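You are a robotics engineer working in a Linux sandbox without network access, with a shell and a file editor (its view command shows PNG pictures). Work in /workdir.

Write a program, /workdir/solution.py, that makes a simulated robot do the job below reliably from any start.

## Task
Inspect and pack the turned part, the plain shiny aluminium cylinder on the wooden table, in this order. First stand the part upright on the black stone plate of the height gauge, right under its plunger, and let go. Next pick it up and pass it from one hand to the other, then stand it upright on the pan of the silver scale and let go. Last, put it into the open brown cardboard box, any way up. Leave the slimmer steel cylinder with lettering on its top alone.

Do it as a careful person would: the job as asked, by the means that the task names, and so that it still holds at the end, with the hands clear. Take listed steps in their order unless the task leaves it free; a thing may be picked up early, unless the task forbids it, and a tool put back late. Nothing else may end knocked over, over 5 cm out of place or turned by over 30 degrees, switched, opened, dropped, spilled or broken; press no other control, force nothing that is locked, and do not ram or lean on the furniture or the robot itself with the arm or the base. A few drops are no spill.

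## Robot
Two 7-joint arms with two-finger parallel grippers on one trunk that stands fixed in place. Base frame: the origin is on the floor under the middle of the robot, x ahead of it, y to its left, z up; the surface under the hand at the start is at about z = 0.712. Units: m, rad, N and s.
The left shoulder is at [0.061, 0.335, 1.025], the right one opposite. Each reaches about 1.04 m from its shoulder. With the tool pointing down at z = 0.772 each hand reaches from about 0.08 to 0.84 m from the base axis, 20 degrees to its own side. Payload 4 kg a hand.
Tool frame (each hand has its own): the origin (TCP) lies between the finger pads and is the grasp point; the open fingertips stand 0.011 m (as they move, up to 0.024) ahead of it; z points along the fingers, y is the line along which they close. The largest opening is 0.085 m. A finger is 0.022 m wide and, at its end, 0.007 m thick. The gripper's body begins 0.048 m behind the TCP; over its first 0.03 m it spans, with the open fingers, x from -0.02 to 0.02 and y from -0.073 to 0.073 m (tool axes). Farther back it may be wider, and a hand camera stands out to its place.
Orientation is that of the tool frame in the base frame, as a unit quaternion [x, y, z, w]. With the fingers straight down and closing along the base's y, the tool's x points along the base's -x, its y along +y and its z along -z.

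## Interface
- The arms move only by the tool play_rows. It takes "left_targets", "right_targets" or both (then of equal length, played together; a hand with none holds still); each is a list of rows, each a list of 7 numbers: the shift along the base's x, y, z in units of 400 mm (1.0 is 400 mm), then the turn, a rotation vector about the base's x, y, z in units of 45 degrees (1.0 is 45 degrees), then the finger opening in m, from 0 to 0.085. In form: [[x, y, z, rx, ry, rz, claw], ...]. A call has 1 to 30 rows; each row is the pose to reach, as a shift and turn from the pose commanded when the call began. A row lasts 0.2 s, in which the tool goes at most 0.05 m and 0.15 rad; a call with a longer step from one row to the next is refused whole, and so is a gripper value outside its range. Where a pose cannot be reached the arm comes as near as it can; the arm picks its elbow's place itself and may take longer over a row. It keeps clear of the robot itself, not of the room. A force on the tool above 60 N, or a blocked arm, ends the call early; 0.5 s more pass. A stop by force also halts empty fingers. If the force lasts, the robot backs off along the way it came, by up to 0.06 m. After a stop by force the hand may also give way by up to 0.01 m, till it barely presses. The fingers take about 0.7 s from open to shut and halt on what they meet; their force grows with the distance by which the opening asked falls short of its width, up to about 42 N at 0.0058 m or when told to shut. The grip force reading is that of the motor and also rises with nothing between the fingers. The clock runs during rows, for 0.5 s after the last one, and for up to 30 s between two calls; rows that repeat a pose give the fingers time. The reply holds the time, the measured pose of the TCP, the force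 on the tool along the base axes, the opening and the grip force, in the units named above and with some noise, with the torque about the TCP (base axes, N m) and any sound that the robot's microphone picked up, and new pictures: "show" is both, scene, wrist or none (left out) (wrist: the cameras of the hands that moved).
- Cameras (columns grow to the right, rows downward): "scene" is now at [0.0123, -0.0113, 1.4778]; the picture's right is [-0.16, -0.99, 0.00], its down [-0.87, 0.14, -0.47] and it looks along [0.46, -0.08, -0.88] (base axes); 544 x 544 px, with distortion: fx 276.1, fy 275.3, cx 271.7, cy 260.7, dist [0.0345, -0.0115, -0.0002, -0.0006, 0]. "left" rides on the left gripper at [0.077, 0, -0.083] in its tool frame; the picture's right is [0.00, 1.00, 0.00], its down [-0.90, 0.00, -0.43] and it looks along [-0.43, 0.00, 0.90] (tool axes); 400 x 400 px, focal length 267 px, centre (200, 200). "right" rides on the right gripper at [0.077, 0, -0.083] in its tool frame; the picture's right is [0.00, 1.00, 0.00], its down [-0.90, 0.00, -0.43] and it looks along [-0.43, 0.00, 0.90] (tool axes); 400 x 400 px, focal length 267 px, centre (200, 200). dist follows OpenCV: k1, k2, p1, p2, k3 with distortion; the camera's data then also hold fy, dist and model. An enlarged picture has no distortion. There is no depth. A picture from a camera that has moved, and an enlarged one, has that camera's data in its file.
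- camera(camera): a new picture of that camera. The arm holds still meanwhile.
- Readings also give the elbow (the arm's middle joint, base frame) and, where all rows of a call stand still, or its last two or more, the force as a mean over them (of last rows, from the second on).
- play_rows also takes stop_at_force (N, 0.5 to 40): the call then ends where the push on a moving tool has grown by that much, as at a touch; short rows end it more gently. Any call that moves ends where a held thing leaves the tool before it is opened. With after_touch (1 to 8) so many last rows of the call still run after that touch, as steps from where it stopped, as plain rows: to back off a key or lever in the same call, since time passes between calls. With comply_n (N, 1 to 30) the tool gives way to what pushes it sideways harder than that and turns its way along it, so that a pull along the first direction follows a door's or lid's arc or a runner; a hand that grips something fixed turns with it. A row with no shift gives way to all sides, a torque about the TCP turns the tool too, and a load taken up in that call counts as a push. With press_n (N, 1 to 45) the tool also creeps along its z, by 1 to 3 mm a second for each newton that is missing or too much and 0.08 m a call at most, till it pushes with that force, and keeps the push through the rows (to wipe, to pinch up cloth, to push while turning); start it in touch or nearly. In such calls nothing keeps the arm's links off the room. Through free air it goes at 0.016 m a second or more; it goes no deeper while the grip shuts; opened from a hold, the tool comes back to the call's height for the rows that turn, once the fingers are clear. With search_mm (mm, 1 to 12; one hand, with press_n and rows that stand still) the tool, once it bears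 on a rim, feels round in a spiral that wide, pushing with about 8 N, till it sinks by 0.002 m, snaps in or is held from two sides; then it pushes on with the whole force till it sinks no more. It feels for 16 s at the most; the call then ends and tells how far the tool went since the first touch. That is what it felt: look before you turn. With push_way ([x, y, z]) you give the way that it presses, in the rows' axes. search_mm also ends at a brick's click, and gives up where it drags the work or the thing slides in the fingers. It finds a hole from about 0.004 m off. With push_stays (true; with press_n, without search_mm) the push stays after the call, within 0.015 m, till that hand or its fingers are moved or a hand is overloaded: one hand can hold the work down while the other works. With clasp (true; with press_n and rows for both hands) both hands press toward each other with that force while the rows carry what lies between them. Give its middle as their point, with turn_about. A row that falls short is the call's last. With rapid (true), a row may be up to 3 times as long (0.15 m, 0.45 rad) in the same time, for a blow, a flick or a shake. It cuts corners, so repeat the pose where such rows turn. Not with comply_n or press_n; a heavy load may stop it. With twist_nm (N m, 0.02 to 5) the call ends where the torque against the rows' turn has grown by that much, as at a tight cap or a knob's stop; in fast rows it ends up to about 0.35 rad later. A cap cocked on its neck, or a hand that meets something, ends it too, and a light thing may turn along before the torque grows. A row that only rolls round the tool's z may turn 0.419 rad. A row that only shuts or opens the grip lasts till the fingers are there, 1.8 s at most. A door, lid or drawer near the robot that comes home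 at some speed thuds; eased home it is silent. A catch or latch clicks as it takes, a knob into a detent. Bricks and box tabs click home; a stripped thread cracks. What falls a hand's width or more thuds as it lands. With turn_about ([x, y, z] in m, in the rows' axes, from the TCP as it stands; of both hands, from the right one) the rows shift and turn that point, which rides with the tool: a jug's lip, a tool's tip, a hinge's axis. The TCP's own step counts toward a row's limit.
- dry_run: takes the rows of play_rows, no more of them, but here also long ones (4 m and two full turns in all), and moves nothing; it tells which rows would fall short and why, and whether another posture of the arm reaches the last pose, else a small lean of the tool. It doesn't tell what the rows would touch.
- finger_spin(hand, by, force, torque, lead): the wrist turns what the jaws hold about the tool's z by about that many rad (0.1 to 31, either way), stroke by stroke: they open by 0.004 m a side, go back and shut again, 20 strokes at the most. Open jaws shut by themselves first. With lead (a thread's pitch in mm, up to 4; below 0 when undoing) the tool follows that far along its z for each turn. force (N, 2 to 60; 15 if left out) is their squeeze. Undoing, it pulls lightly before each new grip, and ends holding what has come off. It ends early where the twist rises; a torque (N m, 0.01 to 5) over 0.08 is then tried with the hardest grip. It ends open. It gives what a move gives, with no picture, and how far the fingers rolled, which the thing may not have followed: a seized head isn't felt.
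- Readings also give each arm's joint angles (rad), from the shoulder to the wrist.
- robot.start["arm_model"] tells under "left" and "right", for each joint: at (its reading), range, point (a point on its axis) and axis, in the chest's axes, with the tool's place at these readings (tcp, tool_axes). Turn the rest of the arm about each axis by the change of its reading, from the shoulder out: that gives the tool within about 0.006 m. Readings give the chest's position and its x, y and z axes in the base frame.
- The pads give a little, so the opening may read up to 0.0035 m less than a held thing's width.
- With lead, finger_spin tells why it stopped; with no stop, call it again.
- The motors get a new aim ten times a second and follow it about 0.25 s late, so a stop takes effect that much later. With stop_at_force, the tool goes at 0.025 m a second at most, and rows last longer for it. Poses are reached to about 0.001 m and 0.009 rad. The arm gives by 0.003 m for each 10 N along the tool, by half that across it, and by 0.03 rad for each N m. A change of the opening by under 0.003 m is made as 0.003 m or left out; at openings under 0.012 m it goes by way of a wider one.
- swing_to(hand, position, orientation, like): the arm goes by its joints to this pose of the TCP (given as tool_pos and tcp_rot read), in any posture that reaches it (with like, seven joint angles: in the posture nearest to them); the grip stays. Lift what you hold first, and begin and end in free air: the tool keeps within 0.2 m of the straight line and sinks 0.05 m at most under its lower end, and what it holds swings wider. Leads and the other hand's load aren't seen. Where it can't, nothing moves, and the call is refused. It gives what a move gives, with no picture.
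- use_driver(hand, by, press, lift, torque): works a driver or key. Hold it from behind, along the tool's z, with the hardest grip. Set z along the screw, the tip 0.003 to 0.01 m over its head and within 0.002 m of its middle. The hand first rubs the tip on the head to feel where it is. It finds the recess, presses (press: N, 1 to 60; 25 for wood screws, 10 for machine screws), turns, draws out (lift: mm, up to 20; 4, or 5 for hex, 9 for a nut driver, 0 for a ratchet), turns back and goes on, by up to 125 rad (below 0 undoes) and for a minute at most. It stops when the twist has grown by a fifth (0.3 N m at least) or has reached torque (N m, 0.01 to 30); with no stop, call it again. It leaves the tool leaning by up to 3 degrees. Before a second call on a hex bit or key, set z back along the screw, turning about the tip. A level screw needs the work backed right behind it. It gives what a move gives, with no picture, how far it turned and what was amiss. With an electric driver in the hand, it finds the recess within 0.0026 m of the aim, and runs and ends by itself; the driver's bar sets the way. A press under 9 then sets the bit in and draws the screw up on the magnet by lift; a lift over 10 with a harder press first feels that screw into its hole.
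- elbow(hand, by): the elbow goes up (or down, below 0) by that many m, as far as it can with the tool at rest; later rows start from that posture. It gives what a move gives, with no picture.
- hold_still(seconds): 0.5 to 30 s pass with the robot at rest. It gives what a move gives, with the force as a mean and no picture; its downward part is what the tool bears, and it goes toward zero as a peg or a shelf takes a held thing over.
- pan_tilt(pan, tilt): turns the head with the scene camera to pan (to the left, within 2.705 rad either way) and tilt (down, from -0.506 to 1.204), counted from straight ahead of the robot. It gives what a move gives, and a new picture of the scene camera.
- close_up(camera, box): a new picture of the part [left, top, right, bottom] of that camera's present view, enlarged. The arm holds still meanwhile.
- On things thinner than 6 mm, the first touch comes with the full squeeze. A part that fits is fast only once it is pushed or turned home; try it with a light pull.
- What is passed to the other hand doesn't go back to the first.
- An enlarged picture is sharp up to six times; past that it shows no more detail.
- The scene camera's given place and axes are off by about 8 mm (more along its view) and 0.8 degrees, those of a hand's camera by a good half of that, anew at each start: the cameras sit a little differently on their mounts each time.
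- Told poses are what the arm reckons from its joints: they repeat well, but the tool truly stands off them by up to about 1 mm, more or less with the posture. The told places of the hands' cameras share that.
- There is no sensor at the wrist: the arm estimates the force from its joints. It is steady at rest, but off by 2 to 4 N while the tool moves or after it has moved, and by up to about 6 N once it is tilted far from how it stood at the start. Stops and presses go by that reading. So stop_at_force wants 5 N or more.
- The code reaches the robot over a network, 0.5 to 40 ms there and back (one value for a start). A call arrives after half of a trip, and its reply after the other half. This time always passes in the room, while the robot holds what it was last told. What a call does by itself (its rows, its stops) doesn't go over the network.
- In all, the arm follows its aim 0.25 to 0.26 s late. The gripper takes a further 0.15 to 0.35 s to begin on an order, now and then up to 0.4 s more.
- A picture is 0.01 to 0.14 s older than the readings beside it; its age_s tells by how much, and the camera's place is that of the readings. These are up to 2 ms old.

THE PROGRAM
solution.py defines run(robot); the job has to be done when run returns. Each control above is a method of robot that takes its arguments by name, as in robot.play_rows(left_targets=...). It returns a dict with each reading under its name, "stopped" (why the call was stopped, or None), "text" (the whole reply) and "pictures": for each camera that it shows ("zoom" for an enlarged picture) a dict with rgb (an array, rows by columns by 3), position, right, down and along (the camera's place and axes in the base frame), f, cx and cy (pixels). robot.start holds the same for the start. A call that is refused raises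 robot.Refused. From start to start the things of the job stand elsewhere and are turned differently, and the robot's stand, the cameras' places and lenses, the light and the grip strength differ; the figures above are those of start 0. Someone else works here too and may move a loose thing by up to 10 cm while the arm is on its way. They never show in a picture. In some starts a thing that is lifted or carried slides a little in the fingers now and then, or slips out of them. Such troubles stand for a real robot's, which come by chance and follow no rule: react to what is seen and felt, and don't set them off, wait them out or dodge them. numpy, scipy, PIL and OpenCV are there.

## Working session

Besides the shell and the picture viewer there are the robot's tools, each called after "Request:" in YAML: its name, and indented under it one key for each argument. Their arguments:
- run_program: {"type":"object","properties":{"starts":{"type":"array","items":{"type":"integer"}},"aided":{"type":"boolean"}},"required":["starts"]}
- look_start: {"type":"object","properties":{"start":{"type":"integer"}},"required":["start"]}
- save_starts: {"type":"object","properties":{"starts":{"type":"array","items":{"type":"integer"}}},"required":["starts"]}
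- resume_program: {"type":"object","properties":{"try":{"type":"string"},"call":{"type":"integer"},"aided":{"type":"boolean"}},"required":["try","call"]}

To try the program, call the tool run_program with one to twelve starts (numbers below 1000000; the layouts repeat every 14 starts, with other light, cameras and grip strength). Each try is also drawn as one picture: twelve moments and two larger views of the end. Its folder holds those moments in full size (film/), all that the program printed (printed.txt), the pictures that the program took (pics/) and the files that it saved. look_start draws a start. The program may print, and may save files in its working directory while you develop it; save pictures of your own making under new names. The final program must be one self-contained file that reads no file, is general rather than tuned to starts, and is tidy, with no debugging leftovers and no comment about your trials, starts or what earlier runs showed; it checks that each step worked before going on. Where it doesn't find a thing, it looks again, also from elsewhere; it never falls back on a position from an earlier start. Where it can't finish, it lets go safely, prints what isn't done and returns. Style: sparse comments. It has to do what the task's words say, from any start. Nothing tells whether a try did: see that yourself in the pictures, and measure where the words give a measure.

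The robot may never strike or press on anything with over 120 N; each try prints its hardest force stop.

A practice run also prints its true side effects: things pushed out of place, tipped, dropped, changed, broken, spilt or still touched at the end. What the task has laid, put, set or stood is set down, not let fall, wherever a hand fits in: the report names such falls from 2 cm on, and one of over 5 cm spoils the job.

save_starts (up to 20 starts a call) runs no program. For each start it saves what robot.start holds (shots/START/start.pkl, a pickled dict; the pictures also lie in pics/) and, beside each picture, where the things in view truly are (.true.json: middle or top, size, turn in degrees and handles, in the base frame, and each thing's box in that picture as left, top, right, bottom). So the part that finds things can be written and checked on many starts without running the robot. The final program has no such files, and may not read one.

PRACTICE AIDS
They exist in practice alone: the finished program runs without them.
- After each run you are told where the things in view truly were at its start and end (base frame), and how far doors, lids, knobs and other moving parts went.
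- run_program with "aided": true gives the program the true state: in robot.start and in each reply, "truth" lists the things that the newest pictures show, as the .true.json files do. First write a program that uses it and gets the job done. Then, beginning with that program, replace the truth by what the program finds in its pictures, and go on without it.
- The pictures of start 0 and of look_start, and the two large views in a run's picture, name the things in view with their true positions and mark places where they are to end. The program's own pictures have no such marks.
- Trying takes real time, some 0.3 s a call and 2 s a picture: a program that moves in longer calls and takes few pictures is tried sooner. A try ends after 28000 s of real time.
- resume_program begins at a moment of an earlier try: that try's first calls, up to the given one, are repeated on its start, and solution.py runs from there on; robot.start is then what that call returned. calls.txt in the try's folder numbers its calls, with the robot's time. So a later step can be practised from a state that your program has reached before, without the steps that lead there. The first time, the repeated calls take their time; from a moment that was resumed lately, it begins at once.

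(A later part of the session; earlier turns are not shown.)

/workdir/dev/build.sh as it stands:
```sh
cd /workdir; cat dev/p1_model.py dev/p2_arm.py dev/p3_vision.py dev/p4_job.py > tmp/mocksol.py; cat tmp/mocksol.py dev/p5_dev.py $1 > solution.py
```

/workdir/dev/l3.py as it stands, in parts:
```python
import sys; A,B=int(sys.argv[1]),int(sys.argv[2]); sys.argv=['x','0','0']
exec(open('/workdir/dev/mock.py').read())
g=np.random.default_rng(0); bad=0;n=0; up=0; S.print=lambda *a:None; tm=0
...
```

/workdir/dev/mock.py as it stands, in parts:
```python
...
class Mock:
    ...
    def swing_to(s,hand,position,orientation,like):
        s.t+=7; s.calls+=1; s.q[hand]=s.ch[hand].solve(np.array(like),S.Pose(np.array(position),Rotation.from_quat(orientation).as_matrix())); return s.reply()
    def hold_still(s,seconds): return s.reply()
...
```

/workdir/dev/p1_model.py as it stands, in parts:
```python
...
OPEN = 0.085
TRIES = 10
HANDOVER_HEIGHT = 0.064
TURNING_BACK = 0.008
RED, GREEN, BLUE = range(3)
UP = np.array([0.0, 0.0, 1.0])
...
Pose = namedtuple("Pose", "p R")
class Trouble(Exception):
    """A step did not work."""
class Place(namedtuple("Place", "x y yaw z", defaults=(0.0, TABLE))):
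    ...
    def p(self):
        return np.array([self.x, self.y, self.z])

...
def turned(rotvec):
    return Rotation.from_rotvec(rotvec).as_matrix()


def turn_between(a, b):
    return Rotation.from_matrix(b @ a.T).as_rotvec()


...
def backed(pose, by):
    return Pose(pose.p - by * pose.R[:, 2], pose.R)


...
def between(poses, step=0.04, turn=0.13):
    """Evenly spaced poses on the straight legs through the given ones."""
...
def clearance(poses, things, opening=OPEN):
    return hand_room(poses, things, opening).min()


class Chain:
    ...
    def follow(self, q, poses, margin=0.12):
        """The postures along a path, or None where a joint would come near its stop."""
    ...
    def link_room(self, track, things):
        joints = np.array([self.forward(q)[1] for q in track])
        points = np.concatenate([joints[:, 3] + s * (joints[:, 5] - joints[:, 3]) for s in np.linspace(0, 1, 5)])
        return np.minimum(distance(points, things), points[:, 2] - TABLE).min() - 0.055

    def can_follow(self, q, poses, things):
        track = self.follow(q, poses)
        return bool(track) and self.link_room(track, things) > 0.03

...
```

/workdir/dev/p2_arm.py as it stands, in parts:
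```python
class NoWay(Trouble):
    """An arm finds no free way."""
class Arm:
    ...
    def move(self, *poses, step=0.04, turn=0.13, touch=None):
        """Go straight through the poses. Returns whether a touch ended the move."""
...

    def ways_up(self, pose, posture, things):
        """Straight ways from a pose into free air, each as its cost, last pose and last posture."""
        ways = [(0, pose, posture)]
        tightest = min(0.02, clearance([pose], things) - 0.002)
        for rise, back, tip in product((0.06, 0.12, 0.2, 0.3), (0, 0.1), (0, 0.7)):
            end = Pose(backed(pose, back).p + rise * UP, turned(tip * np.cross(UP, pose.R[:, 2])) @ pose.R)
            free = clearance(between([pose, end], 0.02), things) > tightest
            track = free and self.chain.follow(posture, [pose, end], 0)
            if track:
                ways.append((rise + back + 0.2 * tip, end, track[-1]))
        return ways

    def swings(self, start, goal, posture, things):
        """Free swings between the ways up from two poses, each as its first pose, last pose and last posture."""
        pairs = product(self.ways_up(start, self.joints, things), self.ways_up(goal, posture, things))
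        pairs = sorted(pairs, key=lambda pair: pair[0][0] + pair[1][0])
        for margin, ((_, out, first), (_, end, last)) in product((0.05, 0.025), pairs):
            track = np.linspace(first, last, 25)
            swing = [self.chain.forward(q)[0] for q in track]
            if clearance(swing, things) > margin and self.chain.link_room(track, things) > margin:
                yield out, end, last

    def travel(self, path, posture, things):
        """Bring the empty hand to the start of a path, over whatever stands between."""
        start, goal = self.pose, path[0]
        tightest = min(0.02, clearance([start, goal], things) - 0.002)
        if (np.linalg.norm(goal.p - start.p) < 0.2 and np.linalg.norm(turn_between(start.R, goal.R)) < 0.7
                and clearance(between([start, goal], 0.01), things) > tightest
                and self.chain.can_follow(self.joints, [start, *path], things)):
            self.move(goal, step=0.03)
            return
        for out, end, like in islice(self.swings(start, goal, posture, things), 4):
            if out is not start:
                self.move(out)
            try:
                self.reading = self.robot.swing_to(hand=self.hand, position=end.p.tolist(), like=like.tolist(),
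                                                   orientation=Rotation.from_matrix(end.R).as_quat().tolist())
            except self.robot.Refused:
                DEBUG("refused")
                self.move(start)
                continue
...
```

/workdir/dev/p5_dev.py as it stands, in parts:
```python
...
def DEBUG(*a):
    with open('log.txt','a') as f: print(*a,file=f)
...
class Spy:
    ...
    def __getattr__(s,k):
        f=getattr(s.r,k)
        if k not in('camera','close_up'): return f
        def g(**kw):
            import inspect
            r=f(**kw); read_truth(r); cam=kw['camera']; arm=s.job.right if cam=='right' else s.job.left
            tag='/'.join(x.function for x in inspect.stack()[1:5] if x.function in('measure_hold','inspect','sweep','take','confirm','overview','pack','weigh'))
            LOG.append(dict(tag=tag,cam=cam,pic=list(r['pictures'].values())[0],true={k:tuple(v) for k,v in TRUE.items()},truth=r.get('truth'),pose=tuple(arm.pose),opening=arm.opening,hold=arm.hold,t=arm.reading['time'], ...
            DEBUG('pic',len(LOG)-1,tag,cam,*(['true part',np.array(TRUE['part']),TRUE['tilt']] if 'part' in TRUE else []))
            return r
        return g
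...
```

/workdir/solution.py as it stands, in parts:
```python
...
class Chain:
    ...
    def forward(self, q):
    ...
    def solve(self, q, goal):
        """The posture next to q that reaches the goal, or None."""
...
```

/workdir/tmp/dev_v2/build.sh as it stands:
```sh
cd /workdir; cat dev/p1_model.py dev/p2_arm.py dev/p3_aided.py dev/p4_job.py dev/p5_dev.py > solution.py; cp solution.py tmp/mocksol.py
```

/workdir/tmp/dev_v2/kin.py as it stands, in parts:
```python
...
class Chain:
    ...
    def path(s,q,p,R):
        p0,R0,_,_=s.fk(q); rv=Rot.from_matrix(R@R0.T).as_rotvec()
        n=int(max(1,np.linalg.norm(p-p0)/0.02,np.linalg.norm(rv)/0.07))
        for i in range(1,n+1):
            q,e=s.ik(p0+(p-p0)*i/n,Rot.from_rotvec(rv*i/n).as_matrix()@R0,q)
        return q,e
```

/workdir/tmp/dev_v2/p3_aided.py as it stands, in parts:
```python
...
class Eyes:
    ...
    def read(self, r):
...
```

```bash
cd /workdir; sh dev/build.sh; cp tmp/final_v1.py solution.py
python3 - <<'E'
s=open('dev/mock.py').read()
old="        s.t+=7; s.calls+=1; s.q[hand]=s.ch[hand].solve("
new='''        if '-s' in sys.argv:
            q0=s.q[hand]; q1=np.array(like); P=np.array([s.ch[hand].forward(q)[0].p for q in np.linspace(q0,q1,25)]); d=P[-1]-P[0]
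            u=np.clip((P-P[0])@d/(d@d+1e-9),0,1); dev=np.linalg.norm(P-P[0]-u[:,None]*d,axis=1).max(); sink=min(P[0,2],P[-1,2])-P[:,2].min()
            fs=[]; f=sys._getframe()
            while f: fs.append(f.f_code.co_name); f=f.f_back
            print('SW',hand,'/'.join(x for x in fs[2:7] if x not in('go','travel','attempt','run','<module>')),'dev %.3f sink %.3f dq %.2f'%(dev,sink,np.abs(q1-q0).max()),P[0].round(2),P[-1].round(2),(q1-q0).round(1))
        s.t+=7; s.calls+=1; s.q[hand]=s.ch[hand].solve('''
assert old in s
open('dev/mock.py','w').write(s.replace(old,new))
E
OMP_NUM_THREADS=1 python3 dev/mock.py 0 14 -s > tmp/sw.txt; grep -c SW tmp/sw.txt; awk '$1=="SW" && ($5>0.17 || $7>0.04)' tmp/sw.txt; head -16 tmp/sw.txt
```

```text
196
SW left approach/take/take_from_side/gauge dev 0.239 sink 0.033 dq 2.35 [0.53 0.32 1.04] [0.47 0.38 0.93] [-0.7  0.2  0.5  0.9  1.4 -2.3 -0.6]
SW left park/pack dev 0.263 sink 0.013 dq 2.46 [0.42 0.3  0.92] [0.4  0.5  1.08] [-0.2 -0.4 -0.7 -0.6 -1.9  2.5  0.2]
SW left approach/take/take_from_side/gauge dev 0.222 sink 0.059 dq 2.40 [0.64 0.3  1.  ] [0.49 0.41 0.91] [-0.9 -0.   0.5  1.3  0.9 -2.4 -0.4]
SW left park/pack dev 0.396 sink 0.000 dq 2.84 [0.63 0.22 0.97] [0.4  0.5  1.08] [-0.8 -0.6 -0.8  0.3 -2.   2.8  0.8]
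SW left approach/take/take_from_side/gauge dev 0.231 sink 0.074 dq 2.28 [0.59 0.21 1.  ] [0.46 0.33 0.91] [-1.   0.1  0.3  1.2  1.1 -2.3 -0. ]
SW left park/pack dev 0.236 sink 0.017 dq 2.06 [0.48 0.18 0.92] [0.4  0.5  1.08] [-0.4 -0.5 -0.4 -0.7 -1.5  2.1  0.2]
SW left approach/take/take_from_side/gauge dev 0.221 sink 0.072 dq 2.15 [0.59 0.24 0.94] [0.46 0.36 0.91] [-1.   0.1  0.3  1.   1.2 -2.1 -0.1]
SW left park/pack dev 0.248 sink 0.011 dq 2.18 [0.48 0.21 0.92] [0.4  0.5  1.08] [-0.4 -0.5 -0.5 -0.6 -1.6  2.2  0.2]
SW right park/look_round dev 0.061 sink 0.058 dq 2.49 [ 0.47 -0.37  1.09] [ 0.4  -0.5   1.08] [-2.   0.  -2.3  0.1  0.7 -0.   2.5]
SW left park/pack dev 0.249 sink 0.008 dq 2.31 [0.48 0.21 0.95] [0.4  0.5  1.08] [-0.4 -0.4 -0.6 -0.6 -1.6  2.3  0.3]
SW left approach/take/take_from_side/gauge dev 0.185 sink 0.003 dq 2.33 [0.74 0.37 0.88] [0.67 0.42 0.93] [-0.7 -0.3  0.6  1.2  0.7 -2.3 -1. ]
SW left park/pack dev 0.428 sink 0.000 dq 2.98 [0.66 0.28 0.91] [0.4  0.5  1.08] [-0.8 -0.8 -0.9  0.5 -2.   3.   0.8]
SW right look_down/pack dev 0.082 sink 0.050 dq 3.04 [ 0.43 -0.21  0.92] [ 0.36 -0.31  0.96] [-2.8  0.  -2.   0.2 -0.9 -0.1  3. ]
SW left approach/take/take_from_side/gauge dev 0.205 sink 0.075 dq 2.38 [0.59 0.29 1.  ] [0.44 0.39 0.91] [-0.9 -0.   0.7  1.2  0.8 -2.4 -0.1]
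SW left park/pack dev 0.271 sink 0.003 dq 2.38 [0.48 0.27 0.92] [0.4  0.5  1.08] [-0.3 -0.5 -0.6 -0.5 -1.8  2.4  0.3]
SW left park/pack dev 0.270 sink 0.000 dq 2.12 [0.6  0.03 1.05] [0.4  0.5  1.08] [-0.9 -0.3 -0.5 -0.3 -1.5  2.1  0.7]
SW left park/pack dev 0.440 sink 0.000 dq 2.88 [0.72 0.13 0.97] [0.4  0.5  1.08] [-1.1 -0.8 -0.9  0.7 -1.9  2.9  1. ]
SW left park/pack dev 0.238 sink 0.001 dq 1.86 [0.57 0.09 0.95] [0.4  0.5  1.08] [-0.6 -0.6 -0.2 -0.4 -1.5  1.9  0.4]
SW right park/look_round dev 0.055 sink 0.051 dq 2.38 [ 0.45 -0.43  1.09] [ 0.4  -0.5   1.08] [-1.8  0.1 -2.3  0.   0.6 -0.   2.4]
SW left park/pack dev 0.210 sink 0.000 dq 1.98 [ 0.57 -0.    0.82] [0.4  0.5  1.08] [-1.  -0.8 -0.5 -0.4 -0.8  2.  -0.4]
SW left approach/take/take_from_side/gauge dev 0.255 sink 0.075 dq 2.56 [0.69 0.25 1.04] [0.54 0.35 0.91] [-1.1 -0.1 -0.   1.8  0.8 -2.6 -0.9]
SW left park/pack dev 0.401 sink 0.000 dq 2.79 [0.66 0.16 0.97] [0.4  0.5  1.08] [-0.9 -0.6 -0.8  0.4 -1.9  2.8  0.9]
SW right park/look_round dev 0.071 sink 0.058 dq 2.43 [ 0.47 -0.41  1.06] [ 0.4  -0.5   1.08] [-1.9 -0.  -2.4 -0.   0.8  0.   2.3]
SW left park/pack dev 0.282 sink 0.000 dq 2.42 [0.57 0.21 0.95] [0.4  0.5  1.08] [-0.7 -0.4 -0.8 -0.4 -1.6  2.4  0.4]
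SW right park/look_round dev 0.071 sink 0.052 dq 2.36 [ 0.5  -0.41  1.04] [ 0.4  -0.5   1.08] [-1.8 -0.1 -2.4  0.   0.8  0.   2.3]
SW left approach/take/take_from_side/gauge dev 0.258 sink 0.050 dq 2.63 [0.6  0.22 1.08] [0.47 0.35 0.91] [-1.  -0.   0.7  1.4  0.9 -2.6 -0.4]
SW left park/look_round dev 0.047 sink 0.001 dq 2.70 [0.44 0.12 1.1 ] [0.4  0.5  1.08] [-1.5  0.  -0.7  0.2  0.2 -0.  -2.7]
SW right park/look_round dev 0.026 sink 0.000 dq 2.70 [ 0.49 -0.23  1.07] [ 0.4  -0.5   1.08] [-0.9 -0.2 -0.1  0.2 -0.1 -0.  -2.7]
SW right look_down/views_of/inspect/look_round dev 0.010 sink 0.000 dq 2.02 [ 0.4  -0.5   1.08] [ 0.31 -0.43  0.96] [-0.6  0.  -0.   0.6 -0.5 -0.5  2. ]
SW right look_down/views_of/inspect/look_round dev 0.077 sink 0.034 dq 2.67 [ 0.31 -0.43  0.96] [ 0.53 -0.13  0.96] [ 1.5  0.   0.2 -0.1  1.1 -0.4 -2.7]
SW right park/look_round dev 0.080 sink 0.000 dq 0.96 [ 0.53 -0.13  0.96] [ 0.4  -0.5   1.08] [-1.  -0.1 -0.2 -0.4 -0.6  0.9  0.7]
SW left look_down/views_of/inspect/look_round dev 0.055 sink 0.000 dq 0.93 [0.4  0.5  1.08] [0.5  0.32 0.96] [ 0.3  0.  -0.1  0.6  0.7 -0.9 -0.8]
SW left look_down/views_of/inspect/look_round dev 0.063 sink 0.028 dq 1.89 [0.5  0.32 0.96] [0.22 0.21 0.96] [ 1.2 -0.  -0.1  0.1 -0.4  0.9 -1.9]
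SW left look_down/views_of/inspect/look_round dev 0.008 sink 0.006 dq 0.76 [0.22 0.21 0.96] [0.27 0.12 0.96] [-0.3 -0.1 -0.3  0.1  0.4 -0.3  0.8]
SW left approach/take/bring/shift/take_from_side dev 0.010 sink 0.000 dq 1.61 [0.27 0.12 0.96] [0.39 0.12 0.89] [ 0.2  0.2  0.9 -0.5 -0.5 -0.1  1.6]
SW left approach/take/take_from_side/gauge dev 0.239 sink 0.033 dq 2.35 [0.53 0.32 1.04] [0.47 0.38 0.93] [-0.7  0.2  0.5  0.9  1.4 -2.3 -0.6]
SW right hand_over dev 0.094 sink 0.000 dq 1.59 [ 0.4  -0.5   1.08] [0.5  0.07 0.93] [ 1.5  0.4  0.6 -0.2 -0.4 -0.5 -1.6]
SW left park/pack dev 0.263 sink 0.013 dq 2.46 [0.42 0.3  0.92] [0.4  0.5  1.08] [-0.2 -0.4 -0.7 -0.6 -1.9  2.5  0.2]
SW right approach/take/bring/pack dev 0.038 sink 0.000 dq 1.97 [ 0.61 -0.13  0.87] [ 0.63 -0.1   0.92] [ 0.2  0.3 -0.2 -0.8  0.7  0.9  2. ]
SW right look_down/pack dev 0.019 sink 0.000 dq 2.28 [ 0.37 -0.33  0.86] [ 0.31 -0.43  0.96] [-1.5  0.1 -0.7 -0.1 -0.4  0.3  2.3]
SW right park/<lambda>/withdraw dev 0.010 sink 0.000 dq 2.02 [ 0.31 -0.43  0.96] [ 0.4  -0.5   1.08] [ 0.6 -0.   0.  -0.6  0.5  0.5 -2. ]
0 ok room 0.0100 sim 215 calls 99 pics 53 cpu 2.6 [ 0.    -0.     0.004]  [0.387 0.115]
```

```bash
cd /workdir; grep -l refused runs/*/log.txt | wc -l; grep -c refused runs/*/log.txt | grep -v ':0'; ls runs/*/log.txt | wc -l; grep -h -i "swing" runs/025_start112/calls.txt | head -3 | cut -c1-300; sed -n 1,80p dev/p3_vision.py
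```

```text
5
runs/009_start14/log.txt:1
runs/009_start2/log.txt:1
runs/013_start0/log.txt:20
runs/013_start3/log.txt:1
runs/014_start6/log.txt:1
134
1 8.8 s swing_to
3 17.9 s swing_to
9 49.3 s swing_to


def traced(corners, count, end=0):
    """Points along a line, each with its direction and, on an upper or lower rim, the ways of its two faces."""
    corners = np.array(corners, float)
    along = np.r_[0, np.cumsum(np.linalg.norm(np.diff(corners, axis=0), axis=1))]
    at = (np.arange(count) + 0.5) / count * along[-1]
    a, b = (np.column_stack([np.interp(at + by, along, c) for c in corners.T]) for by in (-1e-4, 1e-4))
    return np.stack([(a + b) / 2, b - a, np.cross(b - a, UP), np.tile(end * UP, (count, 1))], axis=1)


def rim(a, b, r, z, count):
    """The edge of a level rectangle with rounded corners."""
    corners = [(x * (a - r) + r * np.cos(angle), y * (b - r) + r * np.sin(angle), z)
               for i, (x, y) in enumerate(((1, 1), (-1, 1), (-1, -1), (1, -1)))
               for angle in np.linspace(i, i + 1, 40) * np.pi / 2]
    return traced(corners + corners[:1], count, 1 if z else -1)


def circle(r, z, count=48):
    return rim(r, r, r, z, count)


def plate_edges(z):
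    """A rim of the plate. Its free end counts most, since the gauge's head hides the other."""
    end = traced([(-PLATE[0], PLATE[1], z), (-PLATE[0], -PLATE[1], z)], 18, 1 if z else -1)
    return np.concatenate([rim(*PLATE[:2], 0, z, 72), end])


def pad_edges():
    """The edges of the open finger pads, in tool axes."""
    x, inner, outer, root, tip = 0.011, 0.0426, 0.049, -0.0267, 0.0105
    lines = [((side, y, root), (side, y, tip - 0.006), 9) for side, y in ((x, outer), (x, inner + 0.0012), (-x, inner))]
    lines += [((side, inner + 0.001, z), (side, outer - 0.001, z), 3)
              for side, z in ((x - 0.002, tip - 0.001), (x, root), (-x, root))]
    lines += [((-0.006, inner, tip), (0.006, inner, tip), 5)]
    pad = np.concatenate([traced([a, b], count) for a, b, count in lines])
    return np.concatenate([pad, pad * [1, -1, 1]])


PART_TOP = np.concatenate([circle(PART_R - CHAMFER, PART_H), circle(PART_R, PART_H - CHAMFER)])
OUTLINES = {
    "part": PART_TOP,
    "whole": np.concatenate([PART_TOP, circle(PART_R, 0)]),
    "master": circle(MASTER_R - 0.0005, PART_H),
    "gauge": np.concatenate([plate_edges(z) for z in (PLATE[2], 0)]),
    "scale": rim(*SCALE[:2], 0.02, SCALE[2], 96),
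    "box": np.concatenate([rim(BOX[0] - wall, BOX[1] - wall, 0, BOX[2], 60) for wall in (0, 0.003)]),
    "pads": pad_edges(),
}
# How a thing's top stands out from the wood: its size, and weights on the logarithms of its colours.
SILVER = ((RED, -3), (BLUE, 3))
CONTRASTS = {"gauge": (PLATE, ((RED, -1.5),)), "box": (BOX, ((BLUE, -1.7),)), "scale": (SCALE, SILVER),
             "master": ((MASTER_R, MASTER_R, PART_H), SILVER)}


def lying_outline(eyes):
    """The lying part shows by its flanks and by the two ends of the band in which it mirrors the ceiling."""
    y, z = eyes[:, 1:2], eyes[:, 2:] - PART_R
    band = np.arctan2(y, z) / 2 + np.tile(np.linspace(-0.8, 0.8, 15), 2)
    flanks = np.arctan2(y, z) + np.arccos(PART_R / np.maximum(np.hypot(y, z), PART_R)) * np.repeat([-1, 1], 9)
    x = np.r_[np.repeat([-1, 1], 15), np.tile(np.linspace(-0.9, 0.9, 9), 2)] * (PART_H / 2 - CHAMFER)
    angles, on_end = np.hstack([band, flanks]), np.arange(48) < 30
    points, ahead = (np.stack(np.broadcast_arrays(along, PART_R * np.sin(angle), PART_R * (1 + np.cos(angle))), -1)
                     for along, angle in ((x, angles), (x + 2e-4 * ~on_end, angles + 0.01 * on_end)))
    return points, ahead - points, np.ones(angles.shape, bool)


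def outline(name, eyes):
    """Edge points of a thing, their directions and which of them show, for eyes given in its own axes."""
    if name == "lying":
        return lying_outline(eyes)
    points, ways, *faces = np.moveaxis(OUTLINES[name], 1, 0)
    side, end = (eyes @ face.T >= (points * face).sum(-1) for face in faces)
    shows = side ^ end if name == "gauge" else side | end
    if name != "whole":
        return points, ways, shows
    ratio = PART_R / np.maximum(np.hypot(eyes[:, :1], eyes[:, 1:2]), PART_R)
    angles = np.arctan2(eyes[:, 1:2], eyes[:, :1]) + np.arccos(ratio) * np.repeat([-1, 1], 18)
    flanks = Place(0, 0, angles, 0).at(PART_R, 0, np.tile(np.linspace(0.05, 0.95, 18), 2) * PART_H)
```

```bash
cd /workdir; cp -r dev tmp/dev_v3
python3 - <<'E'
s=open('dev/p2_arm.py').read()
a=s.index("    def ways_up(")
new='''    def ways_up(self, pose, posture, things):
        """Straight ways from a pose into free air, each as its cost, last pose and last posture."""
        ways = [(0, pose, posture)]
        tightest = min(0.02, clearance([pose], things) - 0.002)
        for rise, back, tip in product((0.06, 0.12, 0.2, 0.3), (0, 0.1), (0, 0.7)):
            end = Pose(backed(pose, back).p + rise * UP, turned(tip * np.cross(UP, pose.R[:, 2])) @ pose.R)
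            free = clearance(between([pose, end], 0.02), things) > tightest
            track = free and self.chain.follow(posture, [pose, end], 0)
            if track:
                ways.append((rise + back + 0.2 * tip, end, track[-1]))
        return ways

    def swings(self, start, goal, posture, things):
        """Free swings between the ways up from two poses, each as its first pose and last posture."""
        pairs = product(self.ways_up(start, self.joints, things), self.ways_up(goal, posture, things))
        pairs = sorted(pairs, key=lambda pair: pair[0][0] + pair[1][0])
        for margin, ((_, out, first), (_, _, last)) in product((0.05, 0.025), pairs):
            track = np.linspace(first, last, 25)
            swing = [self.chain.forward(q)[0] for q in track]
            if clearance(swing, things) > margin and self.chain.link_room(track, things) > margin:
                yield out, last

    def swing(self, posture):
        """Go by the joints, in stages too short for the arm to pick a route of its own."""
        stages = int(np.abs(posture - self.joints).max() / SWING_STAGE) + 1
        for like in np.linspace(self.joints, posture, stages + 1)[1:]:
            pose = self.chain.forward(like)[0]
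            self.reading = self.robot.swing_to(hand=self.hand, position=pose.p.tolist(), like=like.tolist(),
                                               orientation=Rotation.from_matrix(pose.R).as_quat().tolist())
            DEBUG("swing", self.hand, self.reading["time"], np.abs(self.joints - like).max().round(2))
            if self.reading["stopped"]:
                raise Trouble("the %s arm was stopped: %s" % (self.hand, self.reading["stopped"]))

    def travel(self, path, posture, things):
        """Bring the empty hand to the start of a path, over whatever stands between."""
        start, goal = self.pose, path[0]
        tightest = min(0.02, clearance([start, goal], things) - 0.002)
        if (np.linalg.norm(goal.p - start.p) < 0.2 and np.linalg.norm(turn_between(start.R, goal.R)) < 0.7
                and clearance(between([start, goal], 0.01), things) > tightest
                and self.chain.can_follow(self.joints, [start, *path], things)):
            self.move(goal, step=0.03)
            return
        for refusals in range(4):
            start = self.pose
            for out, last in islice(self.swings(start, goal, posture, things), refusals, refusals + 1):
                if out is not start:
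                    self.move(out)
                with suppress(self.robot.Refused):
                    self.swing(last)
                    self.move(goal)
                    return
                DEBUG("refused")
        DEBUG("no way", start, self.joints, goal, posture, dict(things))
        raise NoWay("no free way for the %s arm" % self.hand)
'''
open('dev/p2_arm.py','w').write(s[:a]+new)
s=open('dev/p1_model.py').read()
s=s.replace("TRIES = 10\n","TRIES = 10\nSWING_STAGE = 1.0\n")
open('dev/p1_model.py','w').write(s)
E
tail -c 300 dev/p2_arm.py | cat -A | tail -3; head -3 dev/p3_vision.py | cat -A
sh dev/build.sh; cp tmp/final_v1.py solution.py
OMP_NUM_THREADS=1 python3 dev/mock.py 0 28 -s > tmp/sw.txt; grep -c SW tmp/sw.txt; awk '$1=="SW" && ($5>0.12 || $7>0.03)' tmp/sw.txt; grep -v SW tmp/sw.txt | cut -c1-100
```

```text
                DEBUG("refused")$
        DEBUG("no way", start, self.joints, goal, posture, dict(things))$
        raise NoWay("no free way for the %s arm" % self.hand)$
$
$
def traced(corners, count, end=0):$
885
0 ok room 0.0100 sim 355 calls 119 pics 53 cpu 3.3 [ 0.    -0.     0.004]  [0.387 0.115]
1 ok room 0.0101 sim 346 calls 120 pics 56 cpu 3.7 [-0.    -0.     0.004]  [ 0.603 -0.043]
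2 ok room 0.0101 sim 335 calls 114 pics 51 cpu 3.0 [0.    0.    0.004]  [0.389 0.088]
3 ok room 0.0082 sim 340 calls 114 pics 50 cpu 2.9 [ 0.    -0.     0.004]  [0.375 0.069]
4 ok room 0.0100 sim 323 calls 114 pics 52 cpu 3.2 [-0.     0.     0.004]  [ 0.418 -0.076]
5 ok room 0.0085 sim 342 calls 117 pics 53 cpu 3.1 [-0.     0.     0.004]  [0.555 0.156]
6 ok room 0.0101 sim 333 calls 115 pics 52 cpu 2.9 [-0.    -0.     0.004]  [0.562 0.087]
7 ok room 0.0101 sim 327 calls 114 pics 52 cpu 4.7 [0.    0.    0.004]  [ 0.497 -0.051]
8 ok room 0.0084 sim 309 calls 114 pics 56 cpu 3.1 [ 0.    -0.     0.004]  [ 0.726 -0.092]
9 ok room 0.0101 sim 306 calls 110 pics 51 cpu 3.5 [0.    0.    0.004]  [ 0.389 -0.009]
10 ok room 0.0101 sim 315 calls 114 pics 55 cpu 3.1 [ 0.    -0.     0.004]  [ 0.401 -0.086]
11 ok room 0.0101 sim 337 calls 113 pics 49 cpu 3.1 [0.    0.    0.004]  [0.691 0.118]
12 ok room 0.0101 sim 336 calls 117 pics 54 cpu 4.8 [ 0.    -0.     0.004]  [ 0.518 -0.075]
13 ok room 0.0101 sim 345 calls 120 pics 56 cpu 3.3 [0.    0.    0.004]  [ 0.45  -0.044]
14 ok room 0.0100 sim 323 calls 111 pics 49 cpu 3.2 [-0.     0.     0.004]  [0.453 0.087]
15 ok room 0.0101 sim 343 calls 118 pics 54 cpu 3.7 [-0.     0.     0.004]  [ 0.512 -0.029]
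16 ok room 0.0101 sim 322 calls 113 pics 52 cpu 3.1 [0.    0.    0.004]  [0.402 0.074]
17 ok room 0.0101 sim 314 calls 111 pics 51 cpu 3.2 [-0.    -0.     0.004]  [0.444 0.001]
18 ok room 0.0100 sim 365 calls 121 pics 53 cpu 3.6 [-0.    -0.     0.004]  [ 0.398 -0.033]
19 ok room 0.0084 sim 321 calls 114 pics 54 cpu 3.2 [ 0.    -0.     0.004]  [0.539 0.241]
20 ok room 0.0101 sim 340 calls 115 pics 51 cpu 3.2 [ 0.    -0.     0.004]  [0.518 0.079]
21 ok room 0.0101 sim 314 calls 112 pics 52 cpu 5.1 [ 0.    -0.     0.004]  [ 0.553 -0.03 ]
22 ok room 0.0084 sim 296 calls 112 pics 55 cpu 3.1 [0.    0.    0.004]  [ 0.699 -0.152]
23 ok room 0.0101 sim 359 calls 120 pics 54 cpu 3.8 [ 0.    -0.     0.004]  [ 0.383 -0.026]
24 ok room 0.0101 sim 362 calls 121 pics 55 cpu 3.4 [-0.     0.     0.004]  [ 0.367 -0.105]
25 ok room 0.0101 sim 328 calls 115 pics 53 cpu 3.3 [ 0.    -0.     0.004]  [0.623 0.018]
26 ok room 0.0101 sim 341 calls 117 pics 53 cpu 5.1 [-0.     0.     0.004]  [ 0.516 -0.128]
27 ok room 0.0101 sim 330 calls 117 pics 55 cpu 3.2 [-0.    -0.     0.004]  [ 0.49  -0.081]
```

```bash
cd /workdir
python3 - <<'E'
s=open('dev/p2_arm.py').read()
a=s.index("    def swings(")
new='''    def swings(self, goal, posture, things):
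        """Free swings between the ways up from here and from the goal, each as its first pose and last posture."""
        pairs = product(self.ways_up(self.pose, self.joints, things), self.ways_up(goal, posture, things))
        pairs = sorted(pairs, key=lambda pair: pair[0][0] + pair[1][0])
        for margin, ((_, out, first), (_, _, last)) in product((0.05, 0.025), pairs):
            track = np.linspace(first, last, 25)
            swing = [self.chain.forward(q)[0] for q in track]
            if clearance(swing, things) > margin and self.chain.link_room(track, things) > margin:
                yield out, last

    def assume(self, posture):
        pose = self.chain.forward(posture)[0]
        self.reading = self.robot.swing_to(hand=self.hand, position=pose.p.tolist(), like=posture.tolist(),
                                           orientation=Rotation.from_matrix(pose.R).as_quat().tolist())
        DEBUG("swing", self.hand, self.reading["time"], np.abs(self.joints - posture).max().round(2))
        if self.reading["stopped"]:
            raise Trouble("the %s arm was stopped: %s" % (self.hand, self.reading["stopped"]))

    def swing(self, out, posture):
        """Go out into free air, then by the joints, in stages too short for the arm to pick a route of its own."""
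        if np.linalg.norm(out.p - self.pose.p) > 0.001:
            self.move(out)
        stages = int(np.abs(posture - self.joints).max() / SWING_STAGE) + 1
        for stage in np.linspace(self.joints, posture, stages + 1)[1:-1]:
            with suppress(self.robot.Refused):
                self.assume(stage)
        self.assume(posture)

    def travel(self, path, posture, things):
        """Bring the empty hand to the start of a path, over whatever stands between."""
        start, goal = self.pose, path[0]
        tightest = min(0.02, clearance([start, goal], things) - 0.002)
        if (np.linalg.norm(goal.p - start.p) < 0.2 and np.linalg.norm(turn_between(start.R, goal.R)) < 0.7
                and clearance(between([start, goal], 0.01), things) > tightest
                and self.chain.can_follow(self.joints, [start, *path], things)):
            self.move(goal, step=0.03)
            return
        for refusals in range(4):
            way = next(islice(self.swings(goal, posture, things), refusals, None), None)
            if way is None:
                break
            with suppress(self.robot.Refused):
                self.swing(*way)
                self.move(goal)
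                return
        DEBUG("no way", start, self.joints, goal, posture, dict(things))
        raise NoWay("no free way for the %s arm" % self.hand)
'''
open('dev/p2_arm.py','w').write(s[:a]+new)
s=open('dev/p5_dev.py').read()
old="        if k not in('camera','close_up'): return f\n"
new='''        if k=='swing_to':
            def sw(**kw):
                arm=s.job.right if kw['hand']=='right' else s.job.left; q0=arm.joints
                t0=max(s.job.left.reading['time'],s.job.right.reading['time'])
                try: r=f(**kw)
                except s.r.Refused as e: DEBUG('refused',e,kw); raise
                dq=np.abs(np.array(r[kw['hand']+'_joint angles'])-q0).max()
                DEBUG('SWT %.2f dq %.2f extra %.2f'%(r['time']-t0,dq,r['time']-t0-0.6-2.95*dq),r['stopped']); return r
            return sw
'''+old
open('dev/p5_dev.py','w').write(s.replace(old,new))
E
sh dev/build.sh
(OMP_NUM_THREADS=1 python3 dev/mock.py 0 70 -q > tmp/m1.txt 2>&1 &  OMP_NUM_THREADS=1 python3 dev/mock.py 70 110 -q -d > tmp/m2.txt 2>&1; wait); cat tmp/m1.txt; echo --; cat tmp/m2.txt | cut -c1-300; cat dev/g19.py
```

```text
--
exec(open('/workdir/dev/vlib.py').read())
out=[]
for run in [r for r in RUNS if r.split('/')[-1]>='010']:
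    log=load(run); g=[(k,np.array(e['true']['gauge'])) for k,e in enumerate(log) if 'gauge' in e['true']]
    if not g: continue
    d=g[-1][1]-g[0][1]; out.append(np.hypot(*d[:2]))
    if out[-1]>0.0015:
        k=next(k for k,p in g if np.hypot(*(p-g[0][1])[:2])>0.0015); print(run[-11:],d[:3],k,log[k-1]['tag'],log[k]['tag'])
print(len(out))
```

Request:
run_program:
  starts: [112,113,114,115,116,117,118,119,120,121,122,123]
  aided: true

```text
start 112: the program ran to its end; ended at 278 s after 173 calls; force stops 0; side effects: none; picture: runs/034_start112/film.png
truly, at the start (base frame, m): turned aluminium part middle [0.387, 0.115, 0.746], turned 160.0 degrees; measuring spot top [0.65, 0.32, 0.752], turned 180.0 degrees; bench scale pan top [0.635, -0.098, 0.73], turned 180.0 degrees; small shipping box middle [0.371, -0.329, 0.751], turned -114.0 degrees; steel setting master middle [0.295, 0.3, 0.746], turned 180.0 degrees; bench scale tare button middle [0.58, 0.006, 0.731], slid to -0.0 (shut 0.0, open 0.002); height gauge middle [0.615, 0.32, 0.832], turned 180.0 degrees; bench scale middle [0.635, -0.08, 0.721], turned 180.0 degrees
truly, at the end (base frame, m): turned aluminium part middle [0.371, -0.332, 0.75], turned 29.0 degrees; measuring spot top [0.65, 0.32, 0.752], turned 180.0 degrees; bench scale pan top [0.635, -0.098, 0.73], turned 180.0 degrees; small shipping box middle [0.371, -0.329, 0.751], turned -114.0 degrees; steel setting master middle [0.295, 0.3, 0.746], turned 180.0 degrees; height gauge middle [0.615, 0.32, 0.832], turned 180.0 degrees
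truly, parts that move: bench scale tare button slides from 0 (shut) to 2 (open) mm: -0 at the start, -0 to -0 on the way, -0 at the end; zero button slides from 0 (shut) to 4 (open) mm: -0 at the start, -0 to -0 on the way, -0 at the end; gauge plunger slides from 0 (shut) to 10 (open) mm: -0 at the start, -0 to 0.8 on the way, -0 at the end
Done.

start 113: the program ran to its end; ended at 281 s after 184 calls; force stops 0; side effects: none; picture: runs/034_start113/film.png
truly, at the start (base frame, m): turned aluminium part middle [0.603, -0.043, 0.746], turned -99.0 degrees; measuring spot top [0.755, 0.305, 0.752], turned 180.0 degrees; bench scale pan top [0.74, -0.113, 0.73], turned 180.0 degrees; small shipping box middle [0.402, -0.347, 0.751], turned -90.0 degrees; steel setting master middle [0.4, 0.285, 0.746], turned 180.0 degrees; bench scale tare button middle [0.685, -0.009, 0.731], slid to -0.0 (shut 0.0, open 0.002)
truly, at the end (base frame, m): turned aluminium part middle [0.402, -0.349, 0.75], turned -43.0 degrees; measuring spot top [0.755, 0.305, 0.752], turned 180.0 degrees; bench scale pan top [0.74, -0.113, 0.73], turned 180.0 degrees; small shipping box middle [0.402, -0.347, 0.751], turned -90.0 degrees; steel setting master middle [0.4, 0.285, 0.746], turned 180.0 degrees
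truly, parts that move: bench scale tare button slides from 0 (shut) to 2 (open) mm: -0 at the start, -0 to -0 on the way, -0 at the end; zero button slides from 0 (shut) to 4 (open) mm: -0 at the start, -0 to -0 on the way, -0 at the end; gauge plunger slides from 0 (shut) to 10 (open) mm: -0 at the start, -0 to 0.8 on the way, -0 at the end
Done.

start 114: the program ran to its end; ended at 272 s after 171 calls; force stops 0; side effects: none; picture: runs/034_start114/film.png
truly, at the start (base frame, m): turned aluminium part middle [0.389, 0.088, 0.746], turned 89.0 degrees; measuring spot top [0.705, 0.206, 0.752], turned 180.0 degrees; bench scale pan top [0.69, -0.212, 0.73], turned 180.0 degrees; small shipping box middle [0.325, -0.085, 0.751], turned 141.0 degrees; zero button middle [0.692, 0.218, 0.89], slid to -0.0 (shut 0.0, open 0.004); steel setting master middle [0.35, 0.186, 0.746], turned 180.0 degrees; gauge plunger middle [0.71, 0.206, 0.831], slid to -0.0 (shut 0.0, open 0.01); bench scale tare button middle [0.635, -0.108, 0.731], slid to -0.0 (shut 0.0, open 0.002); bench scale middle [0.69, -0.194, 0.721], turned 180.0 degrees; height gauge middle [0.67, 0.206, 0.832], turned 180.0 degrees
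truly, at the end (base frame, m): turned aluminium part middle [0.326, -0.085, 0.75], turned 14.0 degrees; measuring spot top [0.705, 0.206, 0.752], turned 180.0 degrees; bench scale pan top [0.69, -0.212, 0.73], turned 180.0 degrees; small shipping box middle [0.325, -0.085, 0.751], turned 141.0 degrees
truly, parts that move: zero button slides from 0 (shut) to 4 (open) mm: -0 at the start, -0 to -0 on the way, -0 at the end; gauge plunger slides from 0 (shut) to 10 (open) mm: -0 at the start, -0 to 0.8 on the way, -0 at the end; bench scale tare button slides from 0 (shut) to 2 (open) mm: -0 at the start, -0 to -0 on the way, -0 at the end
Done.

start 115: the program ran to its end; ended at 267 s after 169 calls; force stops 0; side effects: none; picture: runs/034_start115/film.png
truly, at the start (base frame, m): turned aluminium part middle [0.375, 0.069, 0.746], turned 5.0 degrees; measuring spot top [0.705, 0.236, 0.752], turned 180.0 degrees; bench scale pan top [0.69, -0.182, 0.73], turned 180.0 degrees; small shipping box middle [0.442, -0.278, 0.751], turned -157.0 degrees; zero button middle [0.692, 0.248, 0.89], slid to -0.0 (shut 0.0, open 0.004); steel setting master middle [0.35, 0.216, 0.746], turned 180.0 degrees; gauge plunger middle [0.71, 0.236, 0.831], slid to -0.0 (shut 0.0, open 0.01); bench scale middle [0.69, -0.164, 0.721], turned 180.0 degrees; height gauge middle [0.67, 0.236, 0.832], turned 180.0 degrees; bench scale tare button middle [0.635, -0.078, 0.731], slid to -0.0 (shut 0.0, open 0.002)
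truly, at the end (base frame, m): turned aluminium part middle [0.44, -0.276, 0.75], turned -152.0 degrees; measuring spot top [0.705, 0.236, 0.752], turned 180.0 degrees; bench scale pan top [0.69, -0.182, 0.73], turned 180.0 degrees; small shipping box middle [0.442, -0.278, 0.751], turned -157.0 degrees; steel setting master middle [0.35, 0.216, 0.746], turned 180.0 degrees
truly, parts that move: zero button slides from 0 (shut) to 4 (open) mm: -0 at the start, -0 to -0 on the way, -0 at the end; gauge plunger slides from 0 (shut) to 10 (open) mm: -0 at the start, -0 to 0.8 on the way, -0 at the end; bench scale tare button slides from 0 (shut) to 2 (open) mm: -0 at the start, -0 to -0 on the way, -0 at the end
Done.

start 116: the program ran to its end; ended at 356 s after 215 calls; force stops 0; side effects: none; picture: runs/034_start116/film.png
truly, at the start (base frame, m): turned aluminium part middle [0.418, -0.076, 0.746], turned 132.0 degrees; measuring spot top [0.685, 0.22, 0.752], turned 180.0 degrees; bench scale pan top [0.67, -0.198, 0.73], turned 180.0 degrees; small shipping box middle [0.425, -0.354, 0.751], turned -23.0 degrees; zero button middle [0.672, 0.232, 0.89], slid to -0.0 (shut 0.0, open 0.004); gauge plunger middle [0.69, 0.22, 0.831], slid to -0.0 (shut 0.0, open 0.01); bench scale tare button middle [0.615, -0.094, 0.731], slid to -0.0 (shut 0.0, open 0.002); height gauge middle [0.65, 0.22, 0.832], turned 180.0 degrees; steel setting master middle [0.33, 0.2, 0.746], turned 180.0 degrees; bench scale middle [0.67, -0.18, 0.721], turned 180.0 degrees
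truly, at the end (base frame, m): turned aluminium part middle [0.425, -0.355, 0.75], turned 58.0 degrees; measuring spot top [0.685, 0.22, 0.752], turned 180.0 degrees; bench scale pan top [0.67, -0.198, 0.73], turned 180.0 degrees; small shipping box middle [0.425, -0.354, 0.751], turned -23.0 degrees
truly, parts that move: zero button slides from 0 (shut) to 4 (open) mm: -0 at the start, -0 to -0 on the way, -0 at the end; gauge plunger slides from 0 (shut) to 10 (open) mm: -0 at the start, -0 to 0.8 on the way, -0 at the end; bench scale tare button slides from 0 (shut) to 2 (open) mm: -0 at the start, -0 to -0 on the way, -0 at the end
Trouble: the part has slid in the left hand
Done.

start 117: the program ran to its end; ended at 267 s after 176 calls; force stops 0; side effects: none; picture: runs/034_start117/film.png
truly, at the start (base frame, m): turned aluminium part middle [0.555, 0.156, 0.746], turned 138.0 degrees; measuring spot top [0.855, 0.374, 0.752], turned -180.0 degrees; bench scale pan top [0.84, -0.044, 0.73], turned 180.0 degrees; small shipping box middle [0.446, -0.223, 0.751], turned -128.0 degrees; steel setting master middle [0.5, 0.354, 0.746], turned 180.0 degrees
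truly, at the end (base frame, m): turned aluminium part middle [0.446, -0.225, 0.75], turned -32.0 degrees; measuring spot top [0.855, 0.374, 0.752], turned 180.0 degrees; bench scale pan top [0.84, -0.044, 0.73], turned -180.0 degrees; small shipping box middle [0.446, -0.223, 0.751], turned -128.0 degrees; steel setting master middle [0.5, 0.354, 0.746], turned 180.0 degrees
truly, parts that move: bench scale tare button slides from 0 (shut) to 2 (open) mm: -0 at the start, -0 to -0 on the way, -0 at the end; zero button slides from 0 (shut) to 4 (open) mm: -0 at the start, -0 to -0 on the way, -0 at the end; gauge plunger slides from 0 (shut) to 10 (open) mm: -0 at the start, -0 to 0.8 on the way, -0 at the end
Done.

start 118: the program ran to its end; ended at 275 s after 180 calls; force stops 0; side effects: none; picture: runs/034_start118/film.png
truly, at the start (base frame, m): turned aluminium part middle [0.562, 0.087, 0.746], turned -179.0 degrees; measuring spot top [0.705, 0.288, 0.752], turned -180.0 degrees; bench scale pan top [0.69, -0.13, 0.73], turned 180.0 degrees; small shipping box middle [0.398, -0.386, 0.751], turned -76.0 degrees; bench scale middle [0.69, -0.112, 0.721], turned 180.0 degrees; steel setting master middle [0.35, 0.268, 0.746], turned 180.0 degrees; bench scale tare button middle [0.635, -0.026, 0.731], slid to -0.0 (shut 0.0, open 0.002)
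truly, at the end (base frame, m): turned aluminium part middle [0.397, -0.381, 0.75], turned 68.0 degrees; measuring spot top [0.705, 0.288, 0.752], turned -180.0 degrees; bench scale pan top [0.69, -0.13, 0.73], turned -180.0 degrees; small shipping box middle [0.398, -0.386, 0.751], turned -76.0 degrees; steel setting master middle [0.35, 0.268, 0.746], turned 180.0 degrees
truly, parts that move: bench scale tare button slides from 0 (shut) to 2 (open) mm: -0 at the start, -0 to -0 on the way, -0 at the end; zero button slides from 0 (shut) to 4 (open) mm: -0 at the start, -0 to -0 on the way, -0 at the end; gauge plunger slides from 0 (shut) to 10 (open) mm: -0 at the start, -0 to 0.8 on the way, -0 at the end
Done.

start 119: the program ran to its end; ended at 351 s after 218 calls; force stops 0; side effects: none; picture: runs/034_start119/film.png
truly, at the start (base frame, m): turned aluminium part middle [0.497, -0.051, 0.746], turned -179.0 degrees; measuring spot top [0.724, 0.12, 0.752], turned -180.0 degrees; bench scale pan top [0.709, -0.298, 0.73], turned 180.0 degrees; small shipping box middle [0.383, -0.327, 0.751], turned 91.0 degrees; zero button middle [0.711, 0.132, 0.89], slid to -0.0 (shut 0.0, open 0.004); gauge plunger middle [0.729, 0.12, 0.831], slid to -0.0 (shut 0.0, open 0.01); height gauge middle [0.689, 0.12, 0.832], turned -180.0 degrees; steel setting master middle [0.369, 0.1, 0.746], turned 180.0 degrees; bench scale tare button middle [0.654, -0.194, 0.731], slid to -0.0 (shut 0.0, open 0.002)
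truly, at the end (base frame, m): turned aluminium part middle [0.382, -0.327, 0.75], turned 67.0 degrees; measuring spot top [0.724, 0.12, 0.752], turned -180.0 degrees; bench scale pan top [0.709, -0.298, 0.73], turned -180.0 degrees; small shipping box middle [0.383, -0.327, 0.751], turned 91.0 degrees
truly, parts that move: zero button slides from 0 (shut) to 4 (open) mm: -0 at the start, -0 to -0 on the way, -0 at the end; gauge plunger slides from 0 (shut) to 10 (open) mm: -0 at the start, -0 to 0.9 on the way, -0 at the end; bench scale tare button slides from 0 (shut) to 2 (open) mm: -0 at the start, -0 to -0 on the way, -0 at the end
Trouble: the part has slid in the left hand
Done.

start 120: the program ran to its end; ended at 726 s after 456 calls; force stops 0; side effects: none; picture: runs/034_start120/film.png
truly, at the start (base frame, m): turned aluminium part middle [0.726, -0.092, 0.746], turned -146.0 degrees; measuring spot top [0.887, 0.22, 0.752], turned 180.0 degrees; bench scale pan top [0.872, -0.198, 0.73], turned 180.0 degrees; small shipping box middle [0.441, -0.146, 0.751], turned -172.0 degrees; steel setting master middle [0.532, 0.2, 0.746], turned 180.0 degrees
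truly, at the end (base frame, m): turned aluminium part middle [0.441, -0.147, 0.75], turned 134.0 degrees; measuring spot top [0.887, 0.22, 0.752], turned 180.0 degrees; bench scale pan top [0.872, -0.198, 0.73], turned 180.0 degrees; small shipping box middle [0.441, -0.146, 0.751], turned -172.0 degrees
truly, parts that move: zero button slides from 0 (shut) to 4 (open) mm: -0 at the start, -0 to -0 on the way, -0 at the end; bench scale tare button slides from 0 (shut) to 2 (open) mm: -0 at the start, -0 to -0 on the way, -0 at the end; gauge plunger slides from 0 (shut) to 10 (open) mm: -0 at the start, -0 to 0.8 on the way, -0 at the end
Trouble: the part has slid in the left hand
Trouble: the part has slid in the left hand
Trouble: the part slipped out of the left hand
Trouble: the part has slid in the left hand
Trouble: the part has slid in the left hand
Done.

start 121: the program ran to its end; ended at 246 s after 164 calls; force stops 0; side effects: none; picture: runs/034_start121/film.png
truly, at the start (base frame, m): turned aluminium part middle [0.389, -0.009, 0.746], turned 121.0 degrees; measuring spot top [0.755, 0.098, 0.752], turned 180.0 degrees; bench scale pan top [0.74, -0.32, 0.73], turned 180.0 degrees; small shipping box middle [0.445, -0.276, 0.751], turned -63.0 degrees; steel setting master middle [0.4, 0.078, 0.746], turned 180.0 degrees; bench scale tare button middle [0.685, -0.216, 0.731], slid to -0.0 (shut 0.0, open 0.002); bench scale middle [0.74, -0.302, 0.721], turned 180.0 degrees; gauge plunger middle [0.76, 0.098, 0.831], slid to -0.0 (shut 0.0, open 0.01)
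truly, at the end (base frame, m): turned aluminium part middle [0.447, -0.278, 0.75], turned 42.0 degrees; measuring spot top [0.755, 0.098, 0.752], turned 180.0 degrees; bench scale pan top [0.74, -0.32, 0.73], turned 180.0 degrees; small shipping box middle [0.445, -0.276, 0.751], turned -63.0 degrees
truly, parts that move: bench scale tare button slides from 0 (shut) to 2 (open) mm: -0 at the start, -0 to -0 on the way, -0 at the end; gauge plunger slides from 0 (shut) to 10 (open) mm: -0 at the start, -0 to 0.8 on the way, -0 at the end; zero button slides from 0 (shut) to 4 (open) mm: -0 at the start, -0 to -0 on the way, -0 at the end
Done.

start 122: the program ran to its end; ended at 251 s after 170 calls; force stops 0; side effects: none; picture: runs/034_start122/film.png
truly, at the start (base frame, m): turned aluminium part middle [0.401, -0.086, 0.746], turned 76.0 degrees; measuring spot top [0.755, 0.115, 0.752], turned -180.0 degrees; bench scale pan top [0.74, -0.303, 0.73], turned 180.0 degrees; small shipping box middle [0.438, -0.324, 0.751], turned -59.0 degrees; steel setting master middle [0.4, 0.095, 0.746], turned 180.0 degrees; bench scale tare button middle [0.685, -0.199, 0.731], slid to -0.0 (shut 0.0, open 0.002); bench scale middle [0.74, -0.285, 0.721], turned 180.0 degrees; zero button middle [0.742, 0.127, 0.89], slid to -0.0 (shut 0.0, open 0.004)
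truly, at the end (base frame, m): turned aluminium part middle [0.436, -0.323, 0.75], turned -18.0 degrees; measuring spot top [0.755, 0.115, 0.752], turned -180.0 degrees; bench scale pan top [0.74, -0.303, 0.73], turned -180.0 degrees; small shipping box middle [0.438, -0.324, 0.751], turned -59.0 degrees
truly, parts that move: bench scale tare button slides from 0 (shut) to 2 (open) mm: -0 at the start, -0 to -0 on the way, -0 at the end; zero button slides from 0 (shut) to 4 (open) mm: -0 at the start, -0 to -0 on the way, -0 at the end; gauge plunger slides from 0 (shut) to 10 (open) mm: -0 at the start, -0 to 0.8 on the way, -0 at the end
Done.

start 123: the program ran to its end; ended at 402 s after 257 calls; force stops 0; side effects: none; picture: runs/034_start123/film.png
truly, at the start (base frame, m): turned aluminium part middle [0.691, 0.118, 0.746], turned 179.0 degrees; measuring spot top [0.805, 0.252, 0.752], turned -180.0 degrees; bench scale pan top [0.79, -0.166, 0.73], turned 180.0 degrees; small shipping box middle [0.495, -0.216, 0.751], turned 173.0 degrees; steel setting master middle [0.45, 0.232, 0.746], turned 180.0 degrees; gauge plunger middle [0.81, 0.252, 0.831], slid to -0.0 (shut 0.0, open 0.01); height gauge middle [0.77, 0.252, 0.832], turned -180.0 degrees
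truly, at the end (base frame, m): turned aluminium part middle [0.495, -0.218, 0.75], turned 76.0 degrees; measuring spot top [0.805, 0.252, 0.752], turned -180.0 degrees; bench scale pan top [0.79, -0.166, 0.73], turned 180.0 degrees; small shipping box middle [0.495, -0.216, 0.751], turned 173.0 degrees; steel setting master middle [0.45, 0.232, 0.746], turned 180.0 degrees
truly, parts that move: gauge plunger slides from 0 (shut) to 10 (open) mm: -0 at the start, -0 to 0.9 on the way, -0 at the end; bench scale tare button slides from 0 (shut) to 2 (open) mm: -0 at the start, -0 to -0 on the way, -0 at the end; zero button slides from 0 (shut) to 4 (open) mm: -0 at the start, -0 to -0 on the way, -0 at the end
Trouble: the part has slid in the left hand
Done.
```

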